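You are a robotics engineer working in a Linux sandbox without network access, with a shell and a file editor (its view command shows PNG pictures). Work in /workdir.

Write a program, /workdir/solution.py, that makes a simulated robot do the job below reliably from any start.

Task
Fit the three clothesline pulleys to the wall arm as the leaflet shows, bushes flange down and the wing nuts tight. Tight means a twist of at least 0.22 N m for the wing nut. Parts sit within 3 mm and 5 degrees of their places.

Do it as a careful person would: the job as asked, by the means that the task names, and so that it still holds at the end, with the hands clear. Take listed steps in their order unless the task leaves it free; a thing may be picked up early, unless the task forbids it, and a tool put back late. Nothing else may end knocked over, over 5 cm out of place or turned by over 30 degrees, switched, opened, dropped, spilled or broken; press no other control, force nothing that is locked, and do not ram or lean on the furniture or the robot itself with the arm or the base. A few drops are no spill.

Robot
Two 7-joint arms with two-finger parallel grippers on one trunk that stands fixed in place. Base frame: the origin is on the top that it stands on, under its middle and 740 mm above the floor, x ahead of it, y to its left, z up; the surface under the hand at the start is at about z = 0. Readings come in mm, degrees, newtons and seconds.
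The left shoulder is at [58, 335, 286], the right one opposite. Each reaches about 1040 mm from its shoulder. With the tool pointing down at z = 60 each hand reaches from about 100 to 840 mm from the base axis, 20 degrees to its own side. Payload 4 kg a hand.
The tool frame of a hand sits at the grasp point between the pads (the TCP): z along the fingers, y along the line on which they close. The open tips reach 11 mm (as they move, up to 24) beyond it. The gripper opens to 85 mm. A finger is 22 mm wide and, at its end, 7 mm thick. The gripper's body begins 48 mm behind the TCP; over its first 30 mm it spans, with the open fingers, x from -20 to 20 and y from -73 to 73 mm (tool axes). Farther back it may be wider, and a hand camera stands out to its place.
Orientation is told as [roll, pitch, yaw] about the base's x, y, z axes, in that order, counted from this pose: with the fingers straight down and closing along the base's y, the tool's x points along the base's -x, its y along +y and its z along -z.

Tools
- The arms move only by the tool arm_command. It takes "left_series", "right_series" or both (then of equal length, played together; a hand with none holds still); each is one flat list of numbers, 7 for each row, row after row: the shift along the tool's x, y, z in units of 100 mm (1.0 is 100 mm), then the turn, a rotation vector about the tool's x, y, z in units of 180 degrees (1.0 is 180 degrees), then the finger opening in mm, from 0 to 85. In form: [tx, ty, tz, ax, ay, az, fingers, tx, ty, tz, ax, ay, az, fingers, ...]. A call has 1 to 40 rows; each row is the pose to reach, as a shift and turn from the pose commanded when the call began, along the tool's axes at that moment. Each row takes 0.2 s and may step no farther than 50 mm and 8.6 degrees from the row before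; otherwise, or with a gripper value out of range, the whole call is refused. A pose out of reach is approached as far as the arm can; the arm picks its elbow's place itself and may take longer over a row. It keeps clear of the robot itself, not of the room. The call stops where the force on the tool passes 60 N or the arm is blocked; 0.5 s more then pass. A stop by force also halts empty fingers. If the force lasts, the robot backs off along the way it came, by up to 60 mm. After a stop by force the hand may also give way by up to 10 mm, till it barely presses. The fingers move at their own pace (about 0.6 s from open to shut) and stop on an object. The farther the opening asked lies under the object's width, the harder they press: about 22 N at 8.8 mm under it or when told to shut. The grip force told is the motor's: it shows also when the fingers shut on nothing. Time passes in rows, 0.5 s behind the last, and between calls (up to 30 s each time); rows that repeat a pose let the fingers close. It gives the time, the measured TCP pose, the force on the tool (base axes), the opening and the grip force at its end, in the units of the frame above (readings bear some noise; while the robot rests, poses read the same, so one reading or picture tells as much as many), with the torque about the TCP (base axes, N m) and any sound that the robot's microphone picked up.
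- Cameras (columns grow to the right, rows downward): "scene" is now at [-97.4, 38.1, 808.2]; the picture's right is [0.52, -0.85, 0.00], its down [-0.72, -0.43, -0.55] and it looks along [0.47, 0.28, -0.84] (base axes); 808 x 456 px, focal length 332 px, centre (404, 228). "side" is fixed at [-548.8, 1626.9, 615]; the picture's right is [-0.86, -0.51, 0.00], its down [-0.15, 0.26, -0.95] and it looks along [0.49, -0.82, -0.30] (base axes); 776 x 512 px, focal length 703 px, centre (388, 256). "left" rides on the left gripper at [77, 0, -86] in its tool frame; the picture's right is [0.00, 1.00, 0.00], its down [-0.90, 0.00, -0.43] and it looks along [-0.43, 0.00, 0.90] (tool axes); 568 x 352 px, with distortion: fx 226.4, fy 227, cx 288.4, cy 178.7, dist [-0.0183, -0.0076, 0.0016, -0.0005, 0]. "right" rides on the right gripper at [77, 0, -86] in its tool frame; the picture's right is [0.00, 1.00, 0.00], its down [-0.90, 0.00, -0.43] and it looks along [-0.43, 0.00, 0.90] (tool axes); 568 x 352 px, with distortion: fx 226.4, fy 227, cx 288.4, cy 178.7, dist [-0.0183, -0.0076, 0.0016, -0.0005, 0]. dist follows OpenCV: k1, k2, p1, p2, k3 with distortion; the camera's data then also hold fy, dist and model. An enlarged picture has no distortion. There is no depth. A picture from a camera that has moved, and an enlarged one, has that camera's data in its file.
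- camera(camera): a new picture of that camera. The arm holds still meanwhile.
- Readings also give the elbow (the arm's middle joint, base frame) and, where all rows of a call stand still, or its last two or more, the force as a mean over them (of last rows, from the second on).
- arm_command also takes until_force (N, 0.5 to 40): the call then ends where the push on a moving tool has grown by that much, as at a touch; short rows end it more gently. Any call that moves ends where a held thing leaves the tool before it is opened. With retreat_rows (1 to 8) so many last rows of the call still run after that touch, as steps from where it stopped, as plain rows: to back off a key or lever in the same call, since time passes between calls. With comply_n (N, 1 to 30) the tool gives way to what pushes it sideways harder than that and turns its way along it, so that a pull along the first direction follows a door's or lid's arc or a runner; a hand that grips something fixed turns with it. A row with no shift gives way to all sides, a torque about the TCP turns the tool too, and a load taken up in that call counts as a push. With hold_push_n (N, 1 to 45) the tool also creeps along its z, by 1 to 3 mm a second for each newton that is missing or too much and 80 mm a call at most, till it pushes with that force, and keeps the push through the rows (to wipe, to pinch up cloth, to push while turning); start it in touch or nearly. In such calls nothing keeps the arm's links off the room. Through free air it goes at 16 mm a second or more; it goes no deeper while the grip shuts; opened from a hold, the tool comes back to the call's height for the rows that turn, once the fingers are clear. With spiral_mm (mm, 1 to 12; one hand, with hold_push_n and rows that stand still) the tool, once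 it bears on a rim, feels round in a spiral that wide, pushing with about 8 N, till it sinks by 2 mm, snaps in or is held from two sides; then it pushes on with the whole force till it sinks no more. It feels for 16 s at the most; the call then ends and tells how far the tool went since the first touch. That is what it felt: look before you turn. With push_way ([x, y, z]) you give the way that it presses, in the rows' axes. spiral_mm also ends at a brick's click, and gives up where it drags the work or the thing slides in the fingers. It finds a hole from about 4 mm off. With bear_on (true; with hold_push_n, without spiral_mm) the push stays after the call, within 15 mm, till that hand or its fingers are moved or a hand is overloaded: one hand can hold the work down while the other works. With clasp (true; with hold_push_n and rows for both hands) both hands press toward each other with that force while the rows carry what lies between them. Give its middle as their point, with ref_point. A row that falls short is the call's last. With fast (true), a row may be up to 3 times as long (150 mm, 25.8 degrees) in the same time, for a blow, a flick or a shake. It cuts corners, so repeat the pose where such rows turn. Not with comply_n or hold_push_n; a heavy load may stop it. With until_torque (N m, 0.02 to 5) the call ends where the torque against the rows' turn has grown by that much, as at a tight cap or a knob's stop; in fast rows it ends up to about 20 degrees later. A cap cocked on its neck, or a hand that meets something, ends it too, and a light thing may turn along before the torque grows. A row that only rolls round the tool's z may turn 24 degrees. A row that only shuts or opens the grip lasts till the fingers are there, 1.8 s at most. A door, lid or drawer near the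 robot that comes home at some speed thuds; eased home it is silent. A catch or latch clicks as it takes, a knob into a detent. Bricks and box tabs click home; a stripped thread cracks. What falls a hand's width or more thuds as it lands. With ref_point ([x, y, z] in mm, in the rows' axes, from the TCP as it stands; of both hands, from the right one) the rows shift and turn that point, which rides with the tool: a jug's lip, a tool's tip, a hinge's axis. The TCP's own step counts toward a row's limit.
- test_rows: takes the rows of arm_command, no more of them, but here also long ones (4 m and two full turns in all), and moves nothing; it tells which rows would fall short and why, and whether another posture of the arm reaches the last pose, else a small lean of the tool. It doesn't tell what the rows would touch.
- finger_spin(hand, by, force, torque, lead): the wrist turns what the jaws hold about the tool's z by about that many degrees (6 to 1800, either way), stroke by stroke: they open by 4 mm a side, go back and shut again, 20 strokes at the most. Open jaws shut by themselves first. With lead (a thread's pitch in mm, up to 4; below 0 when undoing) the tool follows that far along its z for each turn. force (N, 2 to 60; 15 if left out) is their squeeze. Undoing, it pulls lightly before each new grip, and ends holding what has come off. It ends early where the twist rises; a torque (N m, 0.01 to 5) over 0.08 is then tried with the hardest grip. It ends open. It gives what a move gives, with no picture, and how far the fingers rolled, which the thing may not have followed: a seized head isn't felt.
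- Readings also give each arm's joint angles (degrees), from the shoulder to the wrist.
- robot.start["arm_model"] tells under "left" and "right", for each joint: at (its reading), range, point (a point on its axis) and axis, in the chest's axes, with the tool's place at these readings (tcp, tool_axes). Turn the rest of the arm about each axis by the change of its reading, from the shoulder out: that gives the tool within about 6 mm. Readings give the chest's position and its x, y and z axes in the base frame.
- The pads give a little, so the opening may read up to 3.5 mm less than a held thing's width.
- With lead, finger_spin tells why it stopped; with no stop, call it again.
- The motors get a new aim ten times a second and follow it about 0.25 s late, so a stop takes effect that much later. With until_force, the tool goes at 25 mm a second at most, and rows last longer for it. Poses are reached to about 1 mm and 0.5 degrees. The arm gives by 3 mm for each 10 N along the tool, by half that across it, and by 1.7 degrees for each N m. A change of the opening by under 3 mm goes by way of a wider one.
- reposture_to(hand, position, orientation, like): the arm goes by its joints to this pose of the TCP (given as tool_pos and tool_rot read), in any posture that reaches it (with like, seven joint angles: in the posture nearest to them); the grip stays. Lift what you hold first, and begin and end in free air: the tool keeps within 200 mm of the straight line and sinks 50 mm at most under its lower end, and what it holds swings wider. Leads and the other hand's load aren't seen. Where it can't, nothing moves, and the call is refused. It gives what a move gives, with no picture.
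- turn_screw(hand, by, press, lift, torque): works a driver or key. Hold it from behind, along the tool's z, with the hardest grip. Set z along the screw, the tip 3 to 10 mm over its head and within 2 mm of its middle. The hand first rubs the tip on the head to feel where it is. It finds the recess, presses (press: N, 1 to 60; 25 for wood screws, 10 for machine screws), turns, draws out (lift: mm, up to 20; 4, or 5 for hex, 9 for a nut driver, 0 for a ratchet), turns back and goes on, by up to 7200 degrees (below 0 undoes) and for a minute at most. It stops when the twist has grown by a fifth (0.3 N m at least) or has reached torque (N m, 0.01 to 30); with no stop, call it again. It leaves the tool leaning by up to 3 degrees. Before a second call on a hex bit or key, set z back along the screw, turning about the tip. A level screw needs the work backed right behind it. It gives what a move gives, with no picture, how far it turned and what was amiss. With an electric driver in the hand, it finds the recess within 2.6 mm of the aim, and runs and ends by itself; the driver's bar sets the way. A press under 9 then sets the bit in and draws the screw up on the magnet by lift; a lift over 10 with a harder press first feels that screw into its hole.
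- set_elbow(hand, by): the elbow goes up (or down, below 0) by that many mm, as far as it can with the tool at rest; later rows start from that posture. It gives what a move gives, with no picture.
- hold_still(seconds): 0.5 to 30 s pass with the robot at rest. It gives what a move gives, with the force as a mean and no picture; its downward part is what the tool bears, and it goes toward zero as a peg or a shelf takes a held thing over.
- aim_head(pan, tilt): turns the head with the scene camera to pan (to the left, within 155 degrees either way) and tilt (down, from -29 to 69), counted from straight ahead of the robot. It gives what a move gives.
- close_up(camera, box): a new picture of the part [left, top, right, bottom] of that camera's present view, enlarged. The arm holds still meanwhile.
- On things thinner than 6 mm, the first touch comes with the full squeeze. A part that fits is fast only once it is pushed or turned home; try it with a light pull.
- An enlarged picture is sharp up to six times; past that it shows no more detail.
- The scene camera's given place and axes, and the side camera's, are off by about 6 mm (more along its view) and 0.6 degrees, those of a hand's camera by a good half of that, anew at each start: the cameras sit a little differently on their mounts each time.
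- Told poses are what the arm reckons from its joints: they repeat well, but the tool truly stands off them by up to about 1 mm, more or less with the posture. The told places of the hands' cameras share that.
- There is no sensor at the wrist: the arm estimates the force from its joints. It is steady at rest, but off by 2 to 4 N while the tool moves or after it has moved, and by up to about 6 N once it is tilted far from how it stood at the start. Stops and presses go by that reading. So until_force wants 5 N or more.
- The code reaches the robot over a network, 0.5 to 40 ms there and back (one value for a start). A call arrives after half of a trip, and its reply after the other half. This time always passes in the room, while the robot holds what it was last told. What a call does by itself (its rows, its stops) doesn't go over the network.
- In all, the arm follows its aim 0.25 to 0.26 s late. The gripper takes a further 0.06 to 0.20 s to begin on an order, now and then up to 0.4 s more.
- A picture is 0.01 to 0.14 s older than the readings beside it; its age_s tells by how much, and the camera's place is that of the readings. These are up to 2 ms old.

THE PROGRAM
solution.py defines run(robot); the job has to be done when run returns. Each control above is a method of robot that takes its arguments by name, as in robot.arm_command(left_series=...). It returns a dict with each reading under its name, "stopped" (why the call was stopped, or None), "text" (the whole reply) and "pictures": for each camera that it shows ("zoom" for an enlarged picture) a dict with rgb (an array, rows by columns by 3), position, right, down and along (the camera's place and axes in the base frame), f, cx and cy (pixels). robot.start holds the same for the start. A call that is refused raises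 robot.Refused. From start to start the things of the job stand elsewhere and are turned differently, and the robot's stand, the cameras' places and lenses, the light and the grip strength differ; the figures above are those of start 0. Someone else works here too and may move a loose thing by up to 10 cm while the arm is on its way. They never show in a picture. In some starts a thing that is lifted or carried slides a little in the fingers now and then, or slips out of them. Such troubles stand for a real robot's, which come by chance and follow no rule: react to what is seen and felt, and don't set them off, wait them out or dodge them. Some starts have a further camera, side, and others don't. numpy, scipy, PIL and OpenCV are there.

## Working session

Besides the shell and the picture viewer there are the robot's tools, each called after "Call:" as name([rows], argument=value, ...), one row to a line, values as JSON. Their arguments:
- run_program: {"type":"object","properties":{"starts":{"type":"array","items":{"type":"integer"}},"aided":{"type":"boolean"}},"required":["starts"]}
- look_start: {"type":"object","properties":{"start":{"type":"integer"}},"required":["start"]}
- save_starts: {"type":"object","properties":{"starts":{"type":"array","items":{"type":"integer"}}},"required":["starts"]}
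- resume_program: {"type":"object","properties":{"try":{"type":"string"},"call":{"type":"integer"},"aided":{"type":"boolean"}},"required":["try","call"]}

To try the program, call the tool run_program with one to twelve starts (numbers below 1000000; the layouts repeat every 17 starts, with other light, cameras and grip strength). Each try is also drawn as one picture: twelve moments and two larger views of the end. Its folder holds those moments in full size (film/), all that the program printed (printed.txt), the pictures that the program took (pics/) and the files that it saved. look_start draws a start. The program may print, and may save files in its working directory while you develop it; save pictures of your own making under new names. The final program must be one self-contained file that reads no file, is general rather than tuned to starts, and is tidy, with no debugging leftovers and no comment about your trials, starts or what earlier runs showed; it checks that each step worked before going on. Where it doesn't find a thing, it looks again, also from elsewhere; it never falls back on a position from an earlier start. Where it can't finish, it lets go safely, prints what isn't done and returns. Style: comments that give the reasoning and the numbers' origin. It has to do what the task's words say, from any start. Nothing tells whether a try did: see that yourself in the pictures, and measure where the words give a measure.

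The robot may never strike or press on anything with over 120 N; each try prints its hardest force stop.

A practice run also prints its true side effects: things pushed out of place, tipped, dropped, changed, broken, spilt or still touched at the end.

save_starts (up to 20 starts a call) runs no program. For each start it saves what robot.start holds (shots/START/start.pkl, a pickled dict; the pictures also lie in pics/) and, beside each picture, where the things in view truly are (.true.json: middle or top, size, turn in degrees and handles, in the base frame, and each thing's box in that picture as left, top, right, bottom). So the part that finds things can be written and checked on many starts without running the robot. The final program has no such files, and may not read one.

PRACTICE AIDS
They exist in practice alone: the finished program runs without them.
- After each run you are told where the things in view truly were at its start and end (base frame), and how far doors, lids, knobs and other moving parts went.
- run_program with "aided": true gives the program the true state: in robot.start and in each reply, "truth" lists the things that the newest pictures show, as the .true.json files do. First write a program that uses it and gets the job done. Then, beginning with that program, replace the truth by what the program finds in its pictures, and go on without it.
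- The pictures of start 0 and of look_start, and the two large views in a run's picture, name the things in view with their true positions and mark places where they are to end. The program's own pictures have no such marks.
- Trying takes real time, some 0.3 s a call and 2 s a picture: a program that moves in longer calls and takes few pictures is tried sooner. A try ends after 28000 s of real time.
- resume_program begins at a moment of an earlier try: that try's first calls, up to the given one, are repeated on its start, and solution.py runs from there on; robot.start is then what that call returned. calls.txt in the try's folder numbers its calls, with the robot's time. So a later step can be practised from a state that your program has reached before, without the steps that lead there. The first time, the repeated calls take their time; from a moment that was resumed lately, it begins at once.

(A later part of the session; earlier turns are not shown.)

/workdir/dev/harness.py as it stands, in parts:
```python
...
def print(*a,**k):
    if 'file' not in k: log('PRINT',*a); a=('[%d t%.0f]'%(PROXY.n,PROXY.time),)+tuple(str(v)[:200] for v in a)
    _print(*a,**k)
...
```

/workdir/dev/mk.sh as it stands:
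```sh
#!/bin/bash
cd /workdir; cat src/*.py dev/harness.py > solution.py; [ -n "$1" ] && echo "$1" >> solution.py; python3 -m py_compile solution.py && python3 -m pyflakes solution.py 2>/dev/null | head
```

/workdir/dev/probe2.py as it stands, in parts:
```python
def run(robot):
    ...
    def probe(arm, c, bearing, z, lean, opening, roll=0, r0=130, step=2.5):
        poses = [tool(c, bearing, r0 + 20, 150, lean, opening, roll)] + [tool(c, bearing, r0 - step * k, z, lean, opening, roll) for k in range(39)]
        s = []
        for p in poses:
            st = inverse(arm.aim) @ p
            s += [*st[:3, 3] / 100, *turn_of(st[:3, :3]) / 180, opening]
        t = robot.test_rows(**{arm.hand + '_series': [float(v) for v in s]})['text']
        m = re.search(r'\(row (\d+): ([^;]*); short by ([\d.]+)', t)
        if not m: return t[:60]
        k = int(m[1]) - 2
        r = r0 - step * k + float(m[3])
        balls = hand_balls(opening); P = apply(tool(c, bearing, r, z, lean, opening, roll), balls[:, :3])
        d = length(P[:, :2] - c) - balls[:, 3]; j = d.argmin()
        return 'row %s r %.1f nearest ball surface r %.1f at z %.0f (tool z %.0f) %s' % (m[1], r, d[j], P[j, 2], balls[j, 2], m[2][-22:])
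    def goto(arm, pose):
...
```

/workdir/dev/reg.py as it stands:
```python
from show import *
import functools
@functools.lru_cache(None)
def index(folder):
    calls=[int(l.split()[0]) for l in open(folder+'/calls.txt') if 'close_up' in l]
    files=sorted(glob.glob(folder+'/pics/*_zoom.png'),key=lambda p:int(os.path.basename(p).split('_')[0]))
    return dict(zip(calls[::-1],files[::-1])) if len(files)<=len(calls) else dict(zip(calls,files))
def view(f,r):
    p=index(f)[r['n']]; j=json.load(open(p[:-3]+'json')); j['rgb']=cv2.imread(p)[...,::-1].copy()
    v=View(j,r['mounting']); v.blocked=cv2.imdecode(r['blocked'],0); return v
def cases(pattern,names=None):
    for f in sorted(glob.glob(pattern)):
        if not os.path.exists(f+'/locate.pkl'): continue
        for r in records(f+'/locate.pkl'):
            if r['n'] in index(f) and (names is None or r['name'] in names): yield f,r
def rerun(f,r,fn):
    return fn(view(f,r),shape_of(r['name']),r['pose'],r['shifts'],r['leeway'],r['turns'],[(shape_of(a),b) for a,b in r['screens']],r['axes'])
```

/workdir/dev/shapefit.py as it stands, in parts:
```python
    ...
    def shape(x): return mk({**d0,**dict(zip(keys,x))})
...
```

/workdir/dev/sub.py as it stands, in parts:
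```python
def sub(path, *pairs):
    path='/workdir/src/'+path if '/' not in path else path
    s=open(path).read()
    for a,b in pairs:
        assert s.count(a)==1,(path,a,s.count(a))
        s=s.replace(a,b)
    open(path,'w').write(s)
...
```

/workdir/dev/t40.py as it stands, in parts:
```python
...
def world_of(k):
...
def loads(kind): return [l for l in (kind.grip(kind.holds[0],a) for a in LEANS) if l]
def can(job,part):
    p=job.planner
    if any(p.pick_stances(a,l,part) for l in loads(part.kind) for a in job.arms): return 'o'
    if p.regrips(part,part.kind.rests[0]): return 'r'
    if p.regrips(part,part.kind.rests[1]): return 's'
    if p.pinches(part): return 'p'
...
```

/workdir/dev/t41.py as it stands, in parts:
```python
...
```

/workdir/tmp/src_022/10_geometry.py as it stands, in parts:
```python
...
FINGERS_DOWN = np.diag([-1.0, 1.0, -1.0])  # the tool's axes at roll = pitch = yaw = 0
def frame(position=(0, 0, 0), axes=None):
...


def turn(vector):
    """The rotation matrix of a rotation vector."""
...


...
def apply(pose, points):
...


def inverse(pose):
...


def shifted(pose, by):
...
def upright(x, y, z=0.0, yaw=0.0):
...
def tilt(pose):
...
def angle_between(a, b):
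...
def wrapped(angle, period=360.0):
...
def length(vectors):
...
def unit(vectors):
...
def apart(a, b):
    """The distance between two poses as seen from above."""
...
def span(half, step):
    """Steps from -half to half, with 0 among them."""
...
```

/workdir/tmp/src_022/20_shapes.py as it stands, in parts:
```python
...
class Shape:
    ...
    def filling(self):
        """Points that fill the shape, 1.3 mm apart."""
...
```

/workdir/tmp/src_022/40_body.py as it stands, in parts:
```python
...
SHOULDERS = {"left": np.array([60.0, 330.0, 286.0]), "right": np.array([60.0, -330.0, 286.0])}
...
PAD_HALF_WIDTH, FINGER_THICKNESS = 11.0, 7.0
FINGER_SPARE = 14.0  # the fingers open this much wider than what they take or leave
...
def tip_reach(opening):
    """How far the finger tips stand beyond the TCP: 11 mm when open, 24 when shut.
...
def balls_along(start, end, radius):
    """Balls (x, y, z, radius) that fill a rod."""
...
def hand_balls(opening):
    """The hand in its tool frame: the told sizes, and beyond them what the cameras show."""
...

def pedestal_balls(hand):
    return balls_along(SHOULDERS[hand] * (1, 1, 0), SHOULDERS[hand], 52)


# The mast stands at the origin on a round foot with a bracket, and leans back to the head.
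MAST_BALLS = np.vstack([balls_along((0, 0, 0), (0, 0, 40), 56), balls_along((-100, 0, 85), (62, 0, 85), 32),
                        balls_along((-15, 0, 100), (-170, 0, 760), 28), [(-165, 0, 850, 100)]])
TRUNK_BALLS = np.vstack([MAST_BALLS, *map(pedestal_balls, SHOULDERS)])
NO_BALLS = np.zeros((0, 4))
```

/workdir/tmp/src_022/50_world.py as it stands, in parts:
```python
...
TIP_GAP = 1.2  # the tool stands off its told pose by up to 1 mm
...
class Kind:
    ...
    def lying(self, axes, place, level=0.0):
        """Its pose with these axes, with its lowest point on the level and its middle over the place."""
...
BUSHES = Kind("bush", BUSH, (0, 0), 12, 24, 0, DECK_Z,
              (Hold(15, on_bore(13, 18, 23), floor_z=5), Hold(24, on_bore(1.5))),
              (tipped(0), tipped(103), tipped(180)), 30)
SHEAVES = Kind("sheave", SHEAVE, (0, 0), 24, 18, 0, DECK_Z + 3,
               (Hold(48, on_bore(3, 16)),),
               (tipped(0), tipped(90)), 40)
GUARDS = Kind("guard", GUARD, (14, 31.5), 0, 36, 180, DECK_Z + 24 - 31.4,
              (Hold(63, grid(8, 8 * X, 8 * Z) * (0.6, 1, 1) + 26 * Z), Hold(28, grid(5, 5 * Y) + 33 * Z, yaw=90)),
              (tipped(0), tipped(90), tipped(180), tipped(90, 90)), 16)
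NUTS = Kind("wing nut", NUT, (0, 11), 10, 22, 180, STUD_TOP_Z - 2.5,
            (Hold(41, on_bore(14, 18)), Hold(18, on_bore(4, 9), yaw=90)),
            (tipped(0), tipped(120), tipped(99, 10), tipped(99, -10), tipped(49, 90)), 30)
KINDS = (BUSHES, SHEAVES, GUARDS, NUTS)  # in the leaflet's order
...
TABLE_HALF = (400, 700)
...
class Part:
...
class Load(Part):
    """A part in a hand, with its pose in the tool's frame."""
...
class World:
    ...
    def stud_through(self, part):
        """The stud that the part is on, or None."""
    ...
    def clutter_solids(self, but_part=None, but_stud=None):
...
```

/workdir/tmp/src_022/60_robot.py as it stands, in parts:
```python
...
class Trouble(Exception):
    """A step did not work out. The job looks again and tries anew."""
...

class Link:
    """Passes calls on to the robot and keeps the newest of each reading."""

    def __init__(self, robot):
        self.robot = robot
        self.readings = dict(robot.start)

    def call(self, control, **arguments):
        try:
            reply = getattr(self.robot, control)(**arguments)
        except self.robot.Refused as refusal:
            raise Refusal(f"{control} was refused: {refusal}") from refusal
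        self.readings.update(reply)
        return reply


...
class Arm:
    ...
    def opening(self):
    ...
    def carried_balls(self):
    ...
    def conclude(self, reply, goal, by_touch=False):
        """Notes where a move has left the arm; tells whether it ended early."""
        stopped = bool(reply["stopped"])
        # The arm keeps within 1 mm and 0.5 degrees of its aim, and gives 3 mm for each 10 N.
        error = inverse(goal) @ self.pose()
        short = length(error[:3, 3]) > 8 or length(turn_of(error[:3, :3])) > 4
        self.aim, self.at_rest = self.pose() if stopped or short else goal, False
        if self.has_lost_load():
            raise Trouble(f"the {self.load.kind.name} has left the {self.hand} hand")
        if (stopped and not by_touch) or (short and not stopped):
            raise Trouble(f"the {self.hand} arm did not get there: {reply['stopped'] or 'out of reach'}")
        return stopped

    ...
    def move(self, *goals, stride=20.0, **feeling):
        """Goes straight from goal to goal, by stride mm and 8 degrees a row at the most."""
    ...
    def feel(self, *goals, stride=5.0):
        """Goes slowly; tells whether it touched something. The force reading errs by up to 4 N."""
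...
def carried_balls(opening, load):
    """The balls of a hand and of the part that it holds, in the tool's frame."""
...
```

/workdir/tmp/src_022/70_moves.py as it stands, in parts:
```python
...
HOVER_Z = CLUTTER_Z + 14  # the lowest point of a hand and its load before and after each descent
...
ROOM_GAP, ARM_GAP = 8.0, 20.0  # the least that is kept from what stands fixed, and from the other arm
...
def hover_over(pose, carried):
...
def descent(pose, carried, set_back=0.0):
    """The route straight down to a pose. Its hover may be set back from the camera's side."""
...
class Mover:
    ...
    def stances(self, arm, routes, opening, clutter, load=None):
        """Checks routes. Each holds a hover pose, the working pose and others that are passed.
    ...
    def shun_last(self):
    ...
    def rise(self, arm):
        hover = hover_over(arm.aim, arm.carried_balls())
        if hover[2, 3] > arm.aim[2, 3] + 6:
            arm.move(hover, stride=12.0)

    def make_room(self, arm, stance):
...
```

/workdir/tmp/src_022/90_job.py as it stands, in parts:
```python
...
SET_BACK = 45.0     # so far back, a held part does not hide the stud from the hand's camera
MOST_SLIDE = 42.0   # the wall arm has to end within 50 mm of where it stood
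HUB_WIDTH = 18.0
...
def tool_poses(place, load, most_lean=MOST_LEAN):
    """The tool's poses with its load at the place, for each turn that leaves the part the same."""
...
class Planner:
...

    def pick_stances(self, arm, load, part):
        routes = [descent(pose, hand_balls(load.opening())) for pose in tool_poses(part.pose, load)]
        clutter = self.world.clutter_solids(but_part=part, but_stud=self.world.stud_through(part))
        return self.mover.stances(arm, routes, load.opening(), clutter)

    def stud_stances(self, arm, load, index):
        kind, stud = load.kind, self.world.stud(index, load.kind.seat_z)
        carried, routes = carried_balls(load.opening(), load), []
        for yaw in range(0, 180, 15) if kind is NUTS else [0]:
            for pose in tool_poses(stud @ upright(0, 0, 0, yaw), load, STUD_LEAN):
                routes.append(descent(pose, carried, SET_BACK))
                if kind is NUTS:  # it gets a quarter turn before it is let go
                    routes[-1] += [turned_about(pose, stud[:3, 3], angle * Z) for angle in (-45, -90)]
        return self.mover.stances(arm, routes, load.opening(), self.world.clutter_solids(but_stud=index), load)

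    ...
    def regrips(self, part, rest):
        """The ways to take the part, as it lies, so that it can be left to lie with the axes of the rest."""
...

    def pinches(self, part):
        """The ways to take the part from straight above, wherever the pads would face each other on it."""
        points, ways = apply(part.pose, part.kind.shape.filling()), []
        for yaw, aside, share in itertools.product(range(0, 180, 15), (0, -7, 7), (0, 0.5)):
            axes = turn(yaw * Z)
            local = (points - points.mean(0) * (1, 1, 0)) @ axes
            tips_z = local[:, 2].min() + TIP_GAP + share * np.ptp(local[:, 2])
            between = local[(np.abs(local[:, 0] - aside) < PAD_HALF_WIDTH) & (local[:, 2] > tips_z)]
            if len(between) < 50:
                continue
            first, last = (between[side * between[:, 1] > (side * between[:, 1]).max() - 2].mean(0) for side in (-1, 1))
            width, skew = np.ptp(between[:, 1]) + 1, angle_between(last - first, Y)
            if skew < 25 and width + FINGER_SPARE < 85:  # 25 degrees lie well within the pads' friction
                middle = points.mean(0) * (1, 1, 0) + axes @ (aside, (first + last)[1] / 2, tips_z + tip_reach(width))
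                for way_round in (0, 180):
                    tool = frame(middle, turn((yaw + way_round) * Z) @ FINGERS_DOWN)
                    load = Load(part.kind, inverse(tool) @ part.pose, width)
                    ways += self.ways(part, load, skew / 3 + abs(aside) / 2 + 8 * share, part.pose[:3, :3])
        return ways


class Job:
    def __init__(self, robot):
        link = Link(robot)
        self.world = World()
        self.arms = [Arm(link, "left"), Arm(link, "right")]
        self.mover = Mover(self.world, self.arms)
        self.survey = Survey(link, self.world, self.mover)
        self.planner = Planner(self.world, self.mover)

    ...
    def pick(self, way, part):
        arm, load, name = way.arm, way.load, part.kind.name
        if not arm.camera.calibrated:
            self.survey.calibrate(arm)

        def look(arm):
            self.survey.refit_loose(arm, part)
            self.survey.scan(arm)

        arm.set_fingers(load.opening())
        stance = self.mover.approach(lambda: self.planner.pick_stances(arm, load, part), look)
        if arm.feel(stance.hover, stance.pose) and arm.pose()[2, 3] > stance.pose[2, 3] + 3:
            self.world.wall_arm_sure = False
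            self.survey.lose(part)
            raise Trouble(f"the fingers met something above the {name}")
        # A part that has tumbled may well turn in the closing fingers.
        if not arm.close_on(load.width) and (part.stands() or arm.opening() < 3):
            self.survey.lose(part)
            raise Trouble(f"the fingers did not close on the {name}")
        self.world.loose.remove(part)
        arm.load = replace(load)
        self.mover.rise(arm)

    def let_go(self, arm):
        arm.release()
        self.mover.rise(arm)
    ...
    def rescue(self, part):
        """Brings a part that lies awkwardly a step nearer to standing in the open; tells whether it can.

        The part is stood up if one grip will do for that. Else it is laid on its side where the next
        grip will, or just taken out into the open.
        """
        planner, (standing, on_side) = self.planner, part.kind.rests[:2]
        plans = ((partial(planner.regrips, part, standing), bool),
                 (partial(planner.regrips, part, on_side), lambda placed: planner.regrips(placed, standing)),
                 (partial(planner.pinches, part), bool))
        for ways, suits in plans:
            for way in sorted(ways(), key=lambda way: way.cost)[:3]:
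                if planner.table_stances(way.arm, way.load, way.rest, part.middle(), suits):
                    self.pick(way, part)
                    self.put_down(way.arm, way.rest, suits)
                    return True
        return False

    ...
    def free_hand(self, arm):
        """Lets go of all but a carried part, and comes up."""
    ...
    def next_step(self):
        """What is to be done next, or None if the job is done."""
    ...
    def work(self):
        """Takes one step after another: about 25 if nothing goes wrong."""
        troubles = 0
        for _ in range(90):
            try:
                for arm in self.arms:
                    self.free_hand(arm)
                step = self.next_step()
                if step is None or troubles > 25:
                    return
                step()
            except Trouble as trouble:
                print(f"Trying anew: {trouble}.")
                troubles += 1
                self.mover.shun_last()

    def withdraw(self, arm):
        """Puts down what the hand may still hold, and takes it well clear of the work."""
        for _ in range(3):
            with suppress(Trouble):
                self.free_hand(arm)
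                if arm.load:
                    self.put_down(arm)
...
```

```bash
cd /workdir && cat $(ls -d runs/* | tail -1)/probe.txt | sed 's/nearest ball surface//; s/meet the robot.s body/BODY/'
```

```text
R ped -50 open 62 lean 0 z 12 row 12 r 110.0  r 50.0 at z 118 (tool z -88) uld meet the other arm
R ped -50 open 62 lean 0 z 40 row 12 r 108.0  r 48.0 at z 146 (tool z -88) uld meet the other arm
R ped -50 open 62 lean 0 z 90 row 11 r 112.5  r 52.5 at z 196 (tool z -88)  BODY
R ped -50 open 62 lean 15 z 12 row 24 r 80.0  r 48.8 at z 124 (tool z -88)  BODY
R ped -50 open 62 lean 15 z 40 row 24 r 80.0  r 48.8 at z 152 (tool z -88)  BODY
R ped -50 open 62 lean 15 z 90 row 23 r 80.5  r 49.3 at z 202 (tool z -88)  BODY
R ped -50 open 62 lean 30 z 12 row 36 r 50.0  r 48.2 at z 123 (tool z -88)  BODY
R ped -50 open 62 lean 30 z 40 row 33 r 57.5  r 55.7 at z 151 (tool z -88)  BODY
R ped -50 open 62 lean 30 z 90 row 33 r 57.5  r 55.7 at z 201 (tool z -88)  BODY
R ped -50 open 62 lean 45 z 12 row 39 r 42.5  r 49.4 at z 20 (tool z 14)  BODY
R ped -50 open 62 lean 45 z 40 row 33 r 55.5  r 59.8 at z 48 (tool z 14)  BODY
R ped -50 open 62 lean 45 z 90 row 33 r 55.5  r 59.8 at z 98 (tool z 14)  BODY
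R ped -50 open 62 lean 60 z 12 every row is in reach
R ped -50 open 62 lean 60 z 40 row 34 r 53.0  r 59.5 at z 48 (tool z 14)  BODY
R ped -50 open 62 lean 60 z 90 row 34 r 53.0  r 59.5 at z 98 (tool z 14)  BODY
R ped -50 open 0 lean 0 z 12 row 11 r 112.5  r 52.5 at z 124 (tool z -88) uld meet the other arm
R ped -50 open 0 lean 0 z 40 row 12 r 108.0  r 48.0 at z 152 (tool z -88) uld meet the other arm
R ped -50 open 0 lean 0 z 90 row 10 r 113.0  r 53.0 at z 202 (tool z -88) uld meet the other arm
R ped -50 open 0 lean 15 z 12 row 24 r 79.0  r 49.2 at z 130 (tool z -88)  BODY
R ped -50 open 0 lean 15 z 40 row 24 r 79.0  r 49.2 at z 158 (tool z -88)  BODY
R ped -50 open 0 lean 15 z 90 row 24 r 80.0  r 50.2 at z 208 (tool z -88) uld meet the other arm
R ped -50 open 0 lean 30 z 12 row 34 r 55.0  r 47.1 at z 19 (tool z 20)  BODY
R ped -50 open 0 lean 30 z 40 row 30 r 65.0  r 57.1 at z 47 (tool z 20)  BODY
R ped -50 open 0 lean 30 z 90 row 30 r 65.0  r 57.1 at z 97 (tool z 20)  BODY
R ped -50 open 0 lean 45 z 12 row 36 r 49.0  r 43.0 at z 20 (tool z 20)  BODY
R ped -50 open 0 lean 45 z 40 row 30 r 63.0  r 57.0 at z 48 (tool z 20)  BODY
R ped -50 open 0 lean 45 z 90 row 30 r 63.0  r 57.0 at z 98 (tool z 20)  BODY
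R ped -50 open 0 lean 60 z 12 row 39 r 41.5  r 37.7 at z 20 (tool z 20)  BODY
R ped -50 open 0 lean 60 z 40 row 31 r 60.5  r 56.6 at z 48 (tool z 20)  BODY
R ped -50 open 0 lean 60 z 90 row 31 r 60.5  r 56.6 at z 98 (tool z 20)  BODY
R mast 30 open 62 lean 0 z 12 row 28 r 70.0  r 10.0 at z 118 (tool z -88)  BODY
R mast 30 open 62 lean 0 z 40 row 30 r 64.0  r 4.0 at z 146 (tool z -88)  BODY
R mast 30 open 62 lean 0 z 90 row 35 r 52.5  r -7.5 at z 196 (tool z -88)  BODY
R mast 30 open 62 lean 15 z 12 row 35 r 50.5  r 19.3 at z 124 (tool z -88)  BODY
R mast 30 open 62 lean 15 z 40 row 34 r 55.0  r 23.8 at z 152 (tool z -88)  BODY
R mast 30 open 62 lean 15 z 90 every row is in reach
R mast 30 open 62 lean 30 z 12 row 37 r 47.5  r 45.7 at z 123 (tool z -88)  BODY
R mast 30 open 62 lean 30 z 40 row 34 r 53.0  r 51.2 at z 151 (tool z -88)  BODY
R mast 30 open 62 lean 30 z 90 every row is in reach
R mast 30 open 62 lean 45 z 12 row 38 r 43.0  r 49.8 at z 20 (tool z 14)  BODY
R mast 30 open 62 lean 45 z 40 row 35 r 50.5  r 55.7 at z 48 (tool z 14)  BODY
R mast 30 open 62 lean 45 z 90 every row is in reach
R mast 30 open 0 lean 0 z 12 row 28 r 68.0  r 8.0 at z 124 (tool z -88)  BODY
R mast 30 open 0 lean 0 z 40 row 30 r 65.0  r 5.0 at z 152 (tool z -88)  BODY
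R mast 30 open 0 lean 0 z 90 row 35 r 51.5  r -8.5 at z 202 (tool z -88)  BODY
R mast 30 open 0 lean 15 z 12 row 31 r 60.5  r 30.7 at z 130 (tool z -88)  BODY
R mast 30 open 0 lean 15 z 40 row 30 r 65.0  r 35.2 at z 158 (tool z -88)  BODY
R mast 30 open 0 lean 15 z 90 row 38 r 43.0  r 13.2 at z 208 (tool z -88)  BODY
R mast 30 open 0 lean 30 z 12 row 33 r 57.5  r 49.6 at z 19 (tool z 20)  BODY
R mast 30 open 0 lean 30 z 40 row 30 r 64.0  r 56.1 at z 47 (tool z 20)  BODY
R mast 30 open 0 lean 30 z 90 row 40 r 39.0  r 31.2 at z 97 (tool z 20)  BODY
R mast 30 open 0 lean 45 z 12 row 34 r 53.0  r 47.0 at z 20 (tool z 20)  BODY
R mast 30 open 0 lean 45 z 40 row 31 r 61.5  r 55.5 at z 48 (tool z 20)  BODY
R mast 30 open 0 lean 45 z 90 every row is in reach
```

```bash
cd /workdir && cp tmp/final_021.py solution.py && cp -r src tmp/src_022 && sed -i 's|    cv2.imwrite(.tmp/show.png.,np.vstack(\[np.hstack(ims\[i:i+4\]) for i in range(0,12,4)\]))|    ims=ims[:8]; ims+=[0*ims[0]]*(8-len(ims)); cv2.imwrite("tmp/show.png",np.vstack([np.hstack(ims[i:i+4]) for i in range(0,8,4)]))|' dev/t42.py && python3 dev/t42.py; cat dev/t40.py
```

```text
import sys
exec(open('/workdir/dev/fake.py').read())
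def world_of(k):
    rb=Fake(k); job=Job(rb); w=job.world; T=things(k)
    w.loose=[part_of(t) for t in T if t['name'] in NAMES]
    for p in w.loose:
        if not p.kind.period: p.pose=upright(*p.pose[:2,3])
    w.wall_arm=arm_of([t for t in T if t['name']=='wall arm'][0]); w.leaflet=leaf_of([t for t in T if t['name']=='leaflet'][0]); w.doubt=HAND_ERROR; w.wall_arm_sure=True
    sv=job.survey; v=sv.block_robot(View(rb.start['pictures']['scene'])); w.table=find_table([v])[1]
    for a in job.arms: a.camera.calibrated=True; a.move(shifted(a.aim,Z*(372-a.aim[2,3])))
    return job
@lru_cache(None)
def loads(kind): return [l for l in (kind.grip(kind.holds[0],a) for a in LEANS) if l]
def can(job,part):
    p=job.planner
    if any(p.pick_stances(a,l,part) for l in loads(part.kind) for a in job.arms): return 'o'
    if p.regrips(part,part.kind.rests[0]): return 'r'
    if p.regrips(part,part.kind.rests[1]): return 's'
    if p.pinches(part): return 'p'
    return '#'
if sys.argv[0].endswith('t40.py'):
    rng=np.random.default_rng(1)
    for k in map(int,sys.argv[1:]):
        job=world_of(k); w=job.world; out=[]
        for part in list(w.loose):
            home=part.pose.copy(); res=''
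            for _ in range(200):
                if len(res)==12: break
                part.pose=shifted(home,turn(rng.uniform(0,360)*Z)@X*rng.uniform(50,100))
                b=np.r_[part.middle(),part.kind.radius()+8]
                if gaps(b,w.clutter_solids(but_part=part)+w.leaflet_solids())<0 or np.any(abs(apply(inverse(w.table),part.middle())[:2])>np.subtract(TABLE_HALF,40)): continue
                c=can(job,part); res+=c
                if c=='#': out.append('%s%s>%s'%(part.kind.name[0],home[:2,3].round().astype(int),part.pose[:2,3].round().astype(int)))
            part.pose=home
        print(k,len(out),'of',144,' '.join(out),flush=True)
```

View /workdir/tmp/show.png

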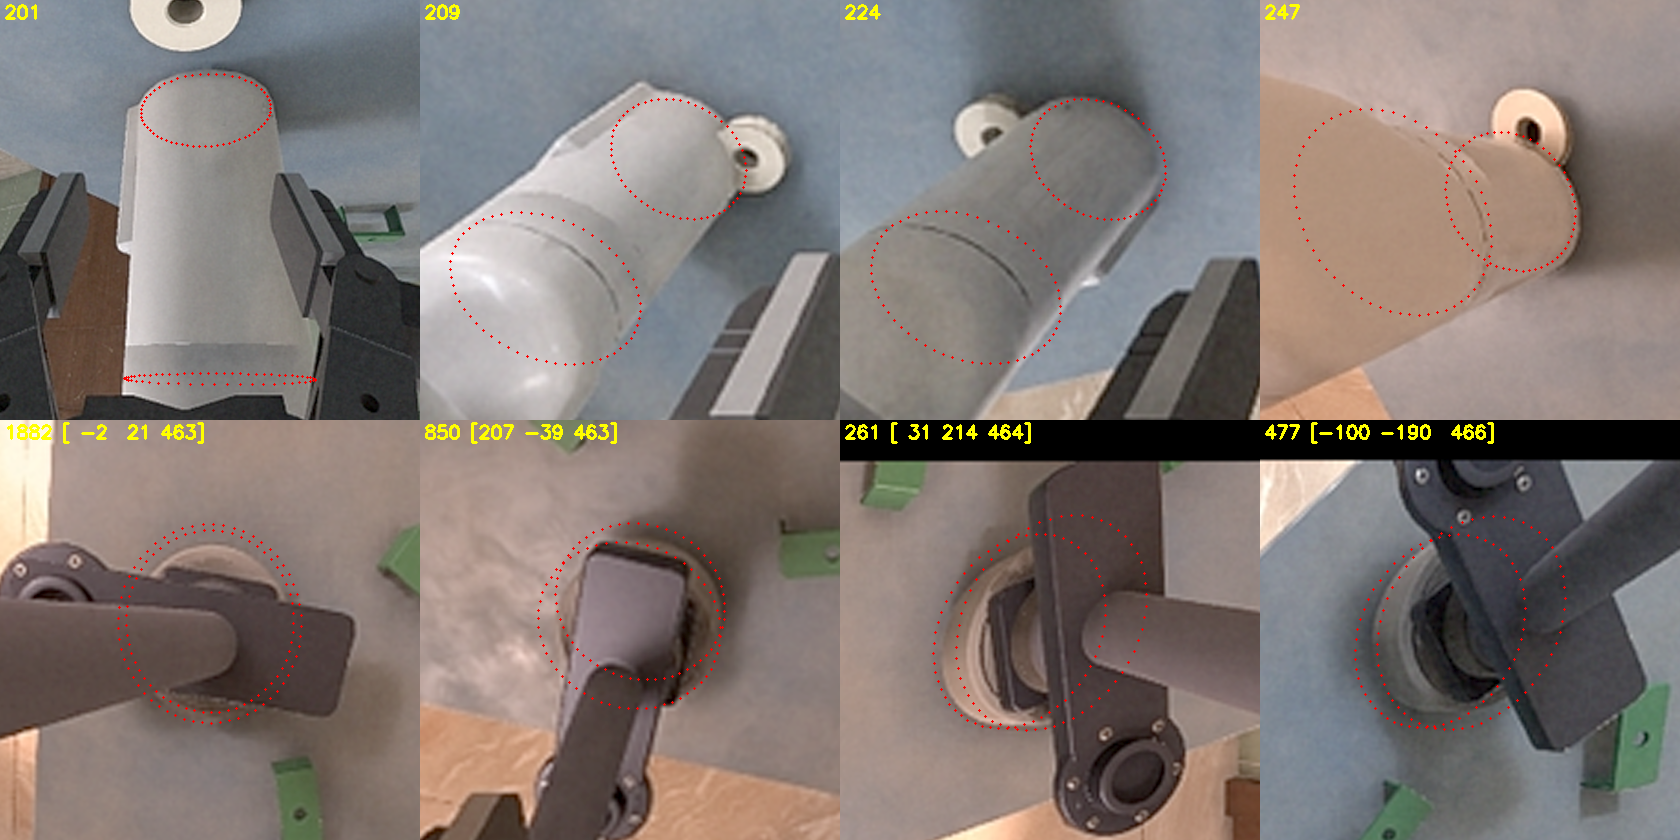

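```bash
cd /workdir && cat > tmp/e1.py <<'EOF'
import sys; sys.path.insert(0,'dev')
from sub import *
between('40_body.py','def pedestal_balls(hand):','TRUNK_BALLS =','''def pedestal_balls(hand):
    """A pedestal's radius is 46 mm. The robot lets a hand come to 57 mm from its axis, nearer at its foot."""
    return np.c_[np.linspace(SHOULDERS[hand] * (1, 1, 0) + 45 * Z, SHOULDERS[hand], 12), np.full(12, 51)]


# The mast stands at the origin on a round foot with a bracket, and leans back to the head.
MAST_BALLS = np.vstack([balls_along((0, 0, 25), (0, 0, 45), 51), balls_along((-100, 0, 85), (62, 0, 85), 32),
                        balls_along((-15, 0, 100), (-170, 0, 760), 28), [(-165, 0, 850, 100)]])
''')
s=open('src/40_body.py').read().rstrip('\n')+'''


def off_trunk(points):
    """As seen from above: the gap between these points and the trunk's lower parts, and the way off them."""
    low = TRUNK_BALLS[TRUNK_BALLS[:, 2] < 100]
    offsets = (points[:, None] - low[:, :3]) * (1, 1, 0)
    spaces = (length(offsets) - low[:, 3]).min(0)
    return spaces.min(), unit(offsets[:, spaces.argmin()].mean(0))


'''
open('src/40_body.py','w').write(s)
sub('60_robot.py',
('''class Link:
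''','''class Shortfall(Trouble):
    """The arm has stopped short of its aim, at the end of its reach or to keep clear of the robot."""


class Link:
'''),
('''        if (stopped and not by_touch) or (short and not stopped):
            raise Trouble(f"the {self.hand} arm did not get there: {reply['stopped'] or 'out of reach'}")
''','''        if stopped and not by_touch:
            raise Trouble(f"the {self.hand} arm was stopped: {reply['stopped']}")
        if short and not stopped:
            raise Shortfall(f"the {self.hand} arm did not get there")
'''))
sub('70_moves.py',
('''        hover = hover_over(arm.aim, arm.carried_balls())
        if hover[2, 3] > arm.aim[2, 3] + 6:
            arm.move(hover, stride=12.0)
''','''        """Goes straight up. Where the robot will not let hand or load pass its trunk, it steps away from that."""
        for _ in range(3):
            hover = hover_over(arm.aim, arm.carried_balls())
            with suppress(Shortfall):
                if hover[2, 3] > arm.aim[2, 3] + 6:
                    arm.move(hover, stride=12.0)
                return
            arm.feel(shifted(arm.aim, 20 * off_trunk(arm.aim[None, :3, 3])[1]))
        raise Trouble(f"the {arm.hand} hand cannot rise")
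'''))
between('90_job.py','    def pick_stances(self','    def stud_stances','''    def way_out(self, part):
        """The way by which a part that lies against the trunk is drawn out before it can be lifted; else 0."""
        gap, outward = off_trunk(apply(part.pose, part.kind.shape.corners))
        return DRAW_OUT * outward * (gap < ROOM_GAP + 4 and self.world.stud_through(part) is None)

    def pick_stances(self, arm, load, part):
        way_out, routes = self.way_out(part), []
        for pose in tool_poses(part.pose, load):
            # The open fingers can pass the part only square to the line on which they close.
            aside = way_out - pose[:3, 1] * (pose[:3, 1] @ way_out)
            hover, *passed = descent(shifted(pose, aside), hand_balls(load.opening()))
            routes.append([hover, pose, shifted(pose, aside / 2), *passed])
        clutter = self.world.clutter_solids(but_part=part, but_stud=self.world.stud_through(part))
        return self.mover.stances(arm, routes, load.opening(), clutter)

''')
between('90_job.py','    def pinches(self','class Job:','''    def pinches(self, part, leans):
        """The ways to take the part, at these leans, wherever the pads would face each other on it."""
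        points, ways = apply(part.pose, part.kind.shape.filling()), []
        foot, height = np.r_[points.mean(0)[:2], points[:, 2].min() + TIP_GAP], np.ptp(points[:, 2])
        sidelong = any(leans) or self.way_out(part).any()
        for yaw, lean, aside, share in itertools.product(range(0, 180, 15), leans, span(21, 7), (0, 0.5)):
            axes = turn(yaw * Z) @ turn(lean * Y)
            tips = foot + turn(yaw * Z) @ (aside, 0, share * height + PAD_HALF_WIDTH * abs(axes[2, 0]))
            local = (points - tips) @ axes
            between = local[(np.abs(local[:, 0]) < PAD_HALF_WIDTH) & (local[:, 2] > 0)]
            if len(between) < 50:
                continue
            first, last = (between[side * between[:, 1] > (side * between[:, 1]).max() - 2].mean(0) for side in (-1, 1))
            width, skew, middle = np.ptp(between[:, 1]) + 1, angle_between(last - first, Y), (first + last)[1] / 2
            # 25 degrees lie well within the pads' friction. The palm is 48 mm behind the TCP.
            if skew > 25 or width + FINGER_SPARE > 85 or local[:, 2].max() > tip_reach(width) + 44:
                continue
            # Fingers that come sidelong pass more of the part than they then hold.
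            if sidelong and np.abs(local[:, 1] - middle).max() > (width + FINGER_SPARE) / 2 - 2:
                continue
            for way_round in (0, 180):
                tool = frame(tips + axes @ (0, middle, tip_reach(width)), axes @ turn(way_round * Z) @ FINGERS_DOWN)
                load = Load(part.kind, inverse(tool) @ part.pose, width)
                ways += self.ways(part, load, skew / 3 + abs(aside) / 2 + 8 * share + lean ** 2 / 200, part.pose[:3, :3])
        return ways


''')
sub('90_job.py',
('''MOST_SLIDE = 42.0 ''','''DRAW_OUT = 50.0     # enough to clear the trunk for a part that lies as far under it as it can
MOST_SLIDE = 42.0 '''),
('''        if arm.feel(stance.hover, stance.pose) and arm.pose()[2, 3] > stance.pose[2, 3] + 3:
''','''        beside = shifted(stance.pose, (stance.hover - stance.pose)[:3, 3] * (1, 1, 0) + 2 * Z)
        if arm.feel(stance.hover, beside, stance.pose) and length((arm.pose() - stance.pose)[:3, 3]) > 4:
'''),
('''            raise Trouble(f"the fingers met something above the {name}")''','''            raise Trouble(f"the fingers met something on their way to the {name}")'''),
('''        arm.load = replace(load)
        self.mover.rise(arm)
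''','''        arm.load = replace(load)
        if apart(beside, stance.pose) > 3:
            arm.move(beside, stride=5.0)
        self.mover.rise(arm)
'''),
('''                 (partial(planner.pinches, part), bool))
''','''                 (partial(planner.pinches, part, [0]), bool),
                 (partial(planner.pinches, part, [-50, -35, -20, 20, 35, 50]), bool))
'''),
('''        for _ in range(90):
            try:
                for arm in self.arms:
                    self.free_hand(arm)
                step = self.next_step()
                if step is None or troubles > 25:
                    return
                step()
            except Trouble as trouble:
                print(f"Trying anew: {trouble}.")
                troubles += 1
                self.mover.shun_last()
''','''        for _ in range(90):
            try:
                for arm in self.arms:
                    self.free_hand(arm)
                step = self.next_step()
                if step is None:
                    return
                step()
            except Trouble as trouble:
                troubles += 1
                if troubles > 25:
                    print(f"Giving up: {trouble}.")
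                    return
                print(f"Trying anew: {trouble}.")
                self.mover.shun_last()
'''),
('''            self.mover.shun_last()
        with suppress(Trouble):
            if arm.aim[2, 3] < 2 * HOVER_Z:
''','''            self.mover.shun_last()
        with suppress(Trouble):
            if arm.load:  # no free spot could be reached, so it is set down where it is
                arm.feel(shifted(arm.aim, -arm.aim[2, 3] * Z))
                self.let_go(arm)
        with suppress(Trouble):
            if arm.aim[2, 3] < 2 * HOVER_Z:
'''))
EOF
python3 tmp/e1.py && dev/mk.sh "" ; awk 'length>120{print FILENAME": "FNR}' src/*.py; sed -i "s/if p.pinches(part): return 'p'/if p.pinches(part,[0]): return 'p'\n    if p.pinches(part,[-50,-35,-20,20,35,50]): return 'l'/" dev/t40.py; head -c 1500 dev/fake.py; (time timeout 550 python3 dev/t41.py ped) 2>&1 | tail -16
```

```text
src/90_job.py: 193
__name__='x'
exec(open('/workdir/dev/lay.py').read())
class Fake:
    class Refused(Exception): pass
    def __init__(s,k):
        s.start=pickle.load(open(f'/workdir/shots/{k}/start.pkl','rb')); s.r={a:b for a,b in s.start.items() if a!='pictures'}; s.t=0; s.n=0; s.width=0; s.sw={}
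    def T(s,h): return frame(s.r[h+'_tool_pos'],Rotation.from_euler('xyz',s.r[h+'_tool_rot'],degrees=True).as_matrix()@FINGERS_DOWN)
    def set(s,h,T,q):
        s.r[h+'_tool_pos']=T[:3,3]; s.r[h+'_tool_rot']=Rotation.from_matrix(T[:3,:3]@FINGERS_DOWN).as_euler('xyz',degrees=True); s.r[h+'_joint angles']=q; s.r[h+'_elbow']=arm_at(h,q[None])[0][0]
    def hold_still(s,seconds): s.t+=seconds; return s.r
    def reposture_to(s,hand,position,orientation,like):
        q=np.array(like); s.t+=.7+abs(q-s.r[hand+'_joint angles']).max()/20; s.n+=1; s.set(hand,arm_at(hand,q[None])[1][0],q); return s.r
    def arm_command(s,**k):
        h='left' if 'left_series' in k else 'right'; rows=np.array(k[h+'_series']).reshape(-1,7); assert len(rows)<=40; l=rows[-1]; s.t+=.5+.2*len(rows)
        T=s.T(h)@frame(l[:3]*100,turn(l[3:6]*180)); Q=np.vstack([joints_for(h,T[None],w) for w in(0,-30,30)])
        q0=np.array(s.r[h+'_joint angles']); s.set(h,T,Q[abs(Q-q0)[:,:6].max(1).argmin()]); s.r[h+'_opening']=max(l[6],s.width-1); return s.r
def dry(k,tumble=None):
    rb=Fake(k); job=Job(rb); w=job.world; T=things(k); out=[]
    w.loose=[part_of(t) for t in T if t['name'] in NAMES]
    for p in w.loose:
        if not p
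real	9m10.007s
user	9m8.271s
sys	0m0.164s
```

```bash
cd /workdir && cat > dev/t43.py <<'EOF'
import sys,time
exec(open('/workdir/dev/t40.py').read())
job=world_of(6); w=job.world; p=job.planner
cases=[(SHEAVES,0,(96,373),0),(SHEAVES,0,(135,349),0),(GUARDS,1,(21,250),156),(GUARDS,1,(21,250),66),(GUARDS,0,(60,260),45),(NUTS,1,(60,265),45),(BUSHES,1,(60,268),45)]
for kind,r,xy,yaw in cases:
    part=Part(kind,kind.lying(turn(yaw*Z)@kind.rests[r],np.r_[xy,0])); w.loose=[part]; out=[]
    for name,f in (('o',lambda:[s for l in loads(kind) for a in job.arms for s in p.pick_stances(a,l,part)]),('r',lambda:p.regrips(part,kind.rests[0])),('s',lambda:p.regrips(part,kind.rests[1])),('p',lambda:p.pinches(part,[0])),('l',lambda:p.pinches(part,[-50,-35,-20,20,35,50]))):
        t=time.time(); x=f(); out.append('%s %d (%.0f) %.1fs'%(name,len(x),min([y.cost for y in x],default=0),time.time()-t))
    print(kind.name,r,xy,yaw,p.way_out(part).round(),' | '.join(out),flush=True)
EOF
timeout 500 python3 dev/t43.py
```

```text
sheave 0 (96, 373) 0 [32. 38.  0.] o 0 (0) 0.3s | r 0 (0) 0.6s | s 0 (0) 0.3s | p 0 (0) 7.4s | l 216 (18) 55.0s
sheave 0 (135, 349) 0 [48. 12.  0.] o 13 (3) 0.3s | r 9 (14) 0.6s | s 9 (23) 0.3s | p 0 (0) 11.4s | l 1336 (9) 56.3s
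guard 1 (21, 250) 156 [-28. -42.   0.] o 0 (0) 0.0s | r 0 (0) 0.2s | s 0 (0) 0.3s | p 0 (0) 0.6s | l 23 (13) 4.3s
guard 1 (21, 250) 66 [-0. -0.  0.] o 0 (0) 0.0s | r 0 (0) 0.1s | s 3 (11) 0.3s | p 0 (0) 1.3s | l 122 (10) 3.8s
guard 0 (60, 260) 45 [  0. -50.   0.] o 0 (0) 0.1s | r 0 (0) 0.4s | s 0 (0) 0.1s | p 0 (0) 0.8s | l 70 (15) 5.9s
wing nut 1 (60, 265) 45 [ -2. -50.   0.] o 0 (0) 0.0s | r 0 (0) 0.1s | s 0 (0) 0.3s | p 0 (0) 0.5s | l 10 (19) 1.8s
bush 1 (60, 268) 45 [ -1. -50.   0.] o 0 (0) 0.1s | r 0 (0) 0.5s | s 0 (0) 1.3s | p 5 (14) 3.7s | l 22 (14) 14.3s
```

```bash
cd /workdir && cat > tmp/e2.py <<'EOF'
import sys; sys.path.insert(0,'dev')
from sub import *
sub('90_job.py',
('''        for yaw, lean, aside, share in itertools.product(range(0, 180, 15), leans, span(21, 7), (0, 0.5)):
''','''        yaws = range(0, 180, 15) if part.kind.period or 1 < tilt(part.pose) < 179 else [0]
        for yaw, lean, aside, share in itertools.product(yaws, leans, span(21, 7), (0, 0.5)):
'''),
('''            for way_round in (0, 180):
                tool = frame(tips''','''            cost = skew / 3 + abs(aside) / 2 + 8 * share + lean ** 2 / 200
            for way_round in (0, 180):
                tool = frame(tips'''),
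('''                load = Load(part.kind, inverse(tool) @ part.pose, width)
                ways += self.ways(part, load, skew / 3 + abs(aside) / 2 + 8 * share + lean ** 2 / 200, part.pose[:3, :3])
''','''                ways += self.ways(part, Load(part.kind, inverse(tool) @ part.pose, width), cost, part.pose[:3, :3])
'''))
EOF
python3 tmp/e2.py && dev/mk.sh ""; awk 'length>120{print FILENAME": "FNR}' src/*.py
cat > dev/t44.py <<'EOF'
import sys,time
exec(open('/workdir/dev/t40.py').read())
job=world_of(6); w=job.world; p=job.planner
w.wall_arm=upright(350,150,0,90)
what=sys.argv[1]; c={'ped':SHOULDERS['left'][:2],'mast':np.zeros(2)}[what]
rng=np.random.default_rng(2); t0=time.time()
while time.time()-t0<float(sys.argv[2]):
    kind=KINDS[rng.integers(4)]; r=0 if rng.random()<.5 else rng.integers(len(kind.rests)); b=rng.uniform(-180,180); R=np.sqrt(rng.uniform(45**2,115**2)); yaw=rng.uniform(0,360)
    part=Part(kind,kind.lying(turn(yaw*Z)@kind.rests[r],np.r_[c,0]+R*turn(b*Z)@X)); w.loose=[part]
    P=apply(part.pose,kind.shape.filling())
    if length(P-np.r_[c,47]).min()<46 or np.any(abs(apply(inverse(w.table),part.middle())[:2])>np.subtract(TABLE_HALF,20)): continue
    print(what,can(job,part),kind.name.replace(' ',''),r,'R%.0f b%.0f rel%.0f'%(R,b,wrapped(yaw-b,180)),flush=True)
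EOF
export OMP_NUM_THREADS=1 OPENBLAS_NUM_THREADS=1; python3 dev/t44.py ped 240 > tmp/ped.txt & python3 dev/t44.py mast 240 > tmp/mast.txt; wait; for f in tmp/ped.txt tmp/mast.txt; do cut -d' ' -f2 $f | sort | uniq -c | tr '\n' ' '; echo; grep '#' $f | cut -d' ' -f3- | tr '\n' ';'; echo; done
```

```text
      7 #      28 l      90 o       5 p      39 r      27 s 
wingnut 0 R55 b113 rel-77;wingnut 0 R63 b-123 rel53;bush 1 R52 b-72 rel-16;wingnut 0 R48 b-86 rel-31;wingnut 4 R51 b-21 rel73;wingnut 0 R61 b1 rel-56;bush 0 R47 b3 rel-26;
     10 #      18 l      43 o      12 p      23 r      13 s 
wingnut 3 R55 b71 rel-82;wingnut 0 R63 b-123 rel53;bush 1 R52 b-72 rel-16;bush 0 R57 b81 rel86;wingnut 0 R48 b-86 rel-31;wingnut 4 R51 b-21 rel73;wingnut 3 R64 b32 rel42;bush 0 R59 b-75 rel-12;wingnut 0 R72 b-31 rel23;wingnut 0 R61 b1 rel-56;
```

```bash
cd /workdir && dev/mk.sh "STOP=lambda job: job.world.table is not None and not job.world.lacking(GUARDS) or PROXY.time>1500"
```

```text
(no output)
```

Call:
run_program(starts=[111,114,123], aided=true)

```text
start 111: the program ran to its end; ended at 475 s after 283 calls; force stops 0; side effects: none; picture: runs/026_start111/film.png
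truly, at the start (base frame, mm): wall arm middle [285.0, 180.0, 40.0], turned -91.0 degrees; flanged bush middle [433.0, 467.0, 12.0], turned -101.0 degrees; pulley sheave middle [418.0, 229.0, 9.0], turned -114.0 degrees; line guard middle [132.0, 55.0, 18.0], turned 64.0 degrees; flanged bush middle [132.0, 256.0, 12.0], turned 89.0 degrees; pulley sheave middle [313.0, 416.0, 9.0], turned -171.0 degrees; line guard middle [392.0, 63.0, 18.0], turned 139.0 degrees; flanged bush middle [379.0, 161.0, 12.0], turned -3.0 degrees; pulley sheave middle [97.0, 428.0, 9.0], turned 37.0 degrees; line guard middle [81.0, -105.0, 18.0], turned 19.0 degrees; wing nut middle [509.0, -187.0, 11.0], turned -42.0 degrees; wing nut middle [385.0, -157.0, 11.0], turned -132.0 degrees; wing nut middle [243.0, -101.0, 11.0], turned -9.0 degrees; leaflet middle [569.0, 150.0, 133.0], turned -90.0 degrees
truly, at the end (base frame, mm): wall arm middle [285.0, 180.0, 40.0], turned -91.0 degrees; flanged bush middle [285.0, 158.0, 28.0], turned 137.0 degrees; pulley sheave middle [286.0, 158.0, 28.0], turned -130.0 degrees; line guard middle [285.0, 157.0, 27.0], turned -90.0 degrees; flanged bush middle [286.0, 263.0, 28.0], turned 73.0 degrees; pulley sheave middle [284.0, 54.0, 28.0], turned 159.0 degrees; line guard middle [284.0, 53.0, 27.0], turned 90.0 degrees; flanged bush middle [284.0, 53.0, 28.0], turned -49.0 degrees; pulley sheave middle [286.0, 263.0, 28.0], turned -24.0 degrees; line guard middle [285.0, 262.0, 27.0], turned 89.0 degrees; wing nut middle [509.0, -187.0, 11.0], turned -42.0 degrees; wing nut middle [385.0, -157.0, 11.0], turned -132.0 degrees; wing nut middle [243.0, -101.0, 11.0], turned -9.0 degrees
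[149 t231] Trying anew: the fingers did not close on the sheave.
[283 t475] Not done: wing nut on stud 1, wing nut on stud 2, wing nut on stud 3, tightening stud 1, tightening stud 2, tightening stud 3.
[283 t475] end real 676 cpu 62

start 114: the program ran to its end; ended at 436 s after 256 calls; force stops 0; side effects: none; picture: runs/026_start114/film.png
truly, at the start (base frame, mm): wall arm middle [228.0, 118.0, 40.0], turned 17.0 degrees; flanged bush middle [348.0, 525.0, 12.0], turned 4.0 degrees; pulley sheave middle [213.0, 576.0, 9.0], turned -4.0 degrees; line guard middle [363.0, -30.0, 18.0], turned 31.0 degrees; flanged bush middle [272.0, 255.0, 12.0], turned -56.0 degrees; pulley sheave middle [544.0, 562.0, 9.0], turned -72.0 degrees; line guard middle [574.0, -193.0, 18.0], turned 102.0 degrees; flanged bush middle [450.0, 305.0, 12.0], turned 68.0 degrees; pulley sheave middle [199.0, 317.0, 9.0], turned 24.0 degrees; line guard middle [454.0, -39.0, 18.0], turned 92.0 degrees; wing nut middle [118.0, -90.0, 11.0], turned -25.0 degrees; wing nut middle [396.0, -106.0, 11.0], turned 121.0 degrees; wing nut middle [480.0, 27.0, 11.0], turned -67.0 degrees; leaflet middle [619.0, 200.0, 133.0], turned -90.0 degrees
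truly, at the end (base frame, mm): wall arm middle [228.0, 118.0, 40.0], turned 17.0 degrees; flanged bush middle [350.0, 156.0, 28.0], turned -130.0 degrees; pulley sheave middle [250.0, 125.0, 28.0], turned -103.0 degrees; line guard middle [350.0, 156.0, 27.0], turned 18.0 degrees; flanged bush middle [250.0, 125.0, 28.0], turned -52.0 degrees; pulley sheave middle [351.0, 156.0, 28.0], turned 158.0 degrees; line guard middle [250.0, 124.0, 27.0], turned -163.0 degrees; flanged bush middle [149.0, 93.0, 28.0], turned -34.0 degrees; pulley sheave middle [150.0, 93.0, 28.0], turned -48.0 degrees; line guard middle [150.0, 93.0, 27.0], turned -163.0 degrees; wing nut middle [118.0, -90.0, 11.0], turned -25.0 degrees; wing nut middle [396.0, -106.0, 11.0], turned 121.0 degrees; wing nut middle [480.0, 27.0, 11.0], turned -67.0 degrees
[165 t279] Trying anew: the fingers did not close on the sheave.
[256 t436] Not done: wing nut on stud 1, wing nut on stud 2, wing nut on stud 3, tightening stud 1, tightening stud 2, tightening stud 3.
[256 t436] end real 626 cpu 59

start 123: the program ran to its end; ended at 496 s after 265 calls; force stops 0; side effects: none; picture: runs/026_start123/film.png
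truly, at the start (base frame, mm): wall arm middle [330.0, 335.0, 40.0], turned 131.0 degrees; flanged bush middle [606.0, 276.0, 12.0], turned 176.0 degrees; pulley sheave middle [439.0, 519.0, 9.0], turned -153.0 degrees; line guard middle [30.0, 118.0, 18.0], turned 13.0 degrees; flanged bush middle [255.0, 87.0, 12.0], turned 173.0 degrees; pulley sheave middle [370.0, 136.0, 9.0], turned 42.0 degrees; line guard middle [139.0, 178.0, 18.0], turned 143.0 degrees; flanged bush middle [505.0, 319.0, 12.0], turned -49.0 degrees; pulley sheave middle [654.0, 219.0, 9.0], turned 46.0 degrees; line guard middle [507.0, 132.0, 18.0], turned 142.0 degrees; wing nut middle [-74.0, -143.0, 11.0], turned 10.0 degrees; wing nut middle [42.0, -210.0, 11.0], turned -5.0 degrees; wing nut middle [213.0, 124.0, 11.0], turned -12.0 degrees; leaflet middle [508.0, -84.0, 133.0], turned -135.0 degrees
truly, at the end (base frame, mm): wall arm middle [330.0, 335.0, 40.0], turned 131.0 degrees; flanged bush middle [316.0, 352.0, 28.0], turned -149.0 degrees; pulley sheave middle [317.0, 351.0, 28.0], turned -152.0 degrees; line guard middle [385.0, 273.0, 27.0], turned -49.0 degrees; flanged bush middle [385.0, 273.0, 28.0], turned 108.0 degrees; pulley sheave middle [386.0, 273.0, 28.0], turned 73.0 degrees; line guard middle [246.0, 431.0, 27.0], turned 132.0 degrees; flanged bush middle [247.0, 431.0, 28.0], turned -68.0 degrees; pulley sheave middle [247.0, 431.0, 28.0], turned 43.0 degrees; line guard middle [316.0, 351.0, 27.0], turned 131.0 degrees; wing nut middle [-74.0, -143.0, 11.0], turned 10.0 degrees; wing nut middle [42.0, -210.0, 11.0], turned -5.0 degrees; wing nut middle [213.0, 124.0, 11.0], turned -12.0 degrees; leaflet middle [508.0, -84.0, 133.0], turned -135.0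 degrees
[190 t302] Trying anew: the fingers did not close on the guard.
[265 t496] Not done: wing nut on stud 1, wing nut on stud 2, wing nut on stud 3, tightening stud 1, tightening stud 2, tightening stud 3.
[265 t496] end real 748 cpu 112
```

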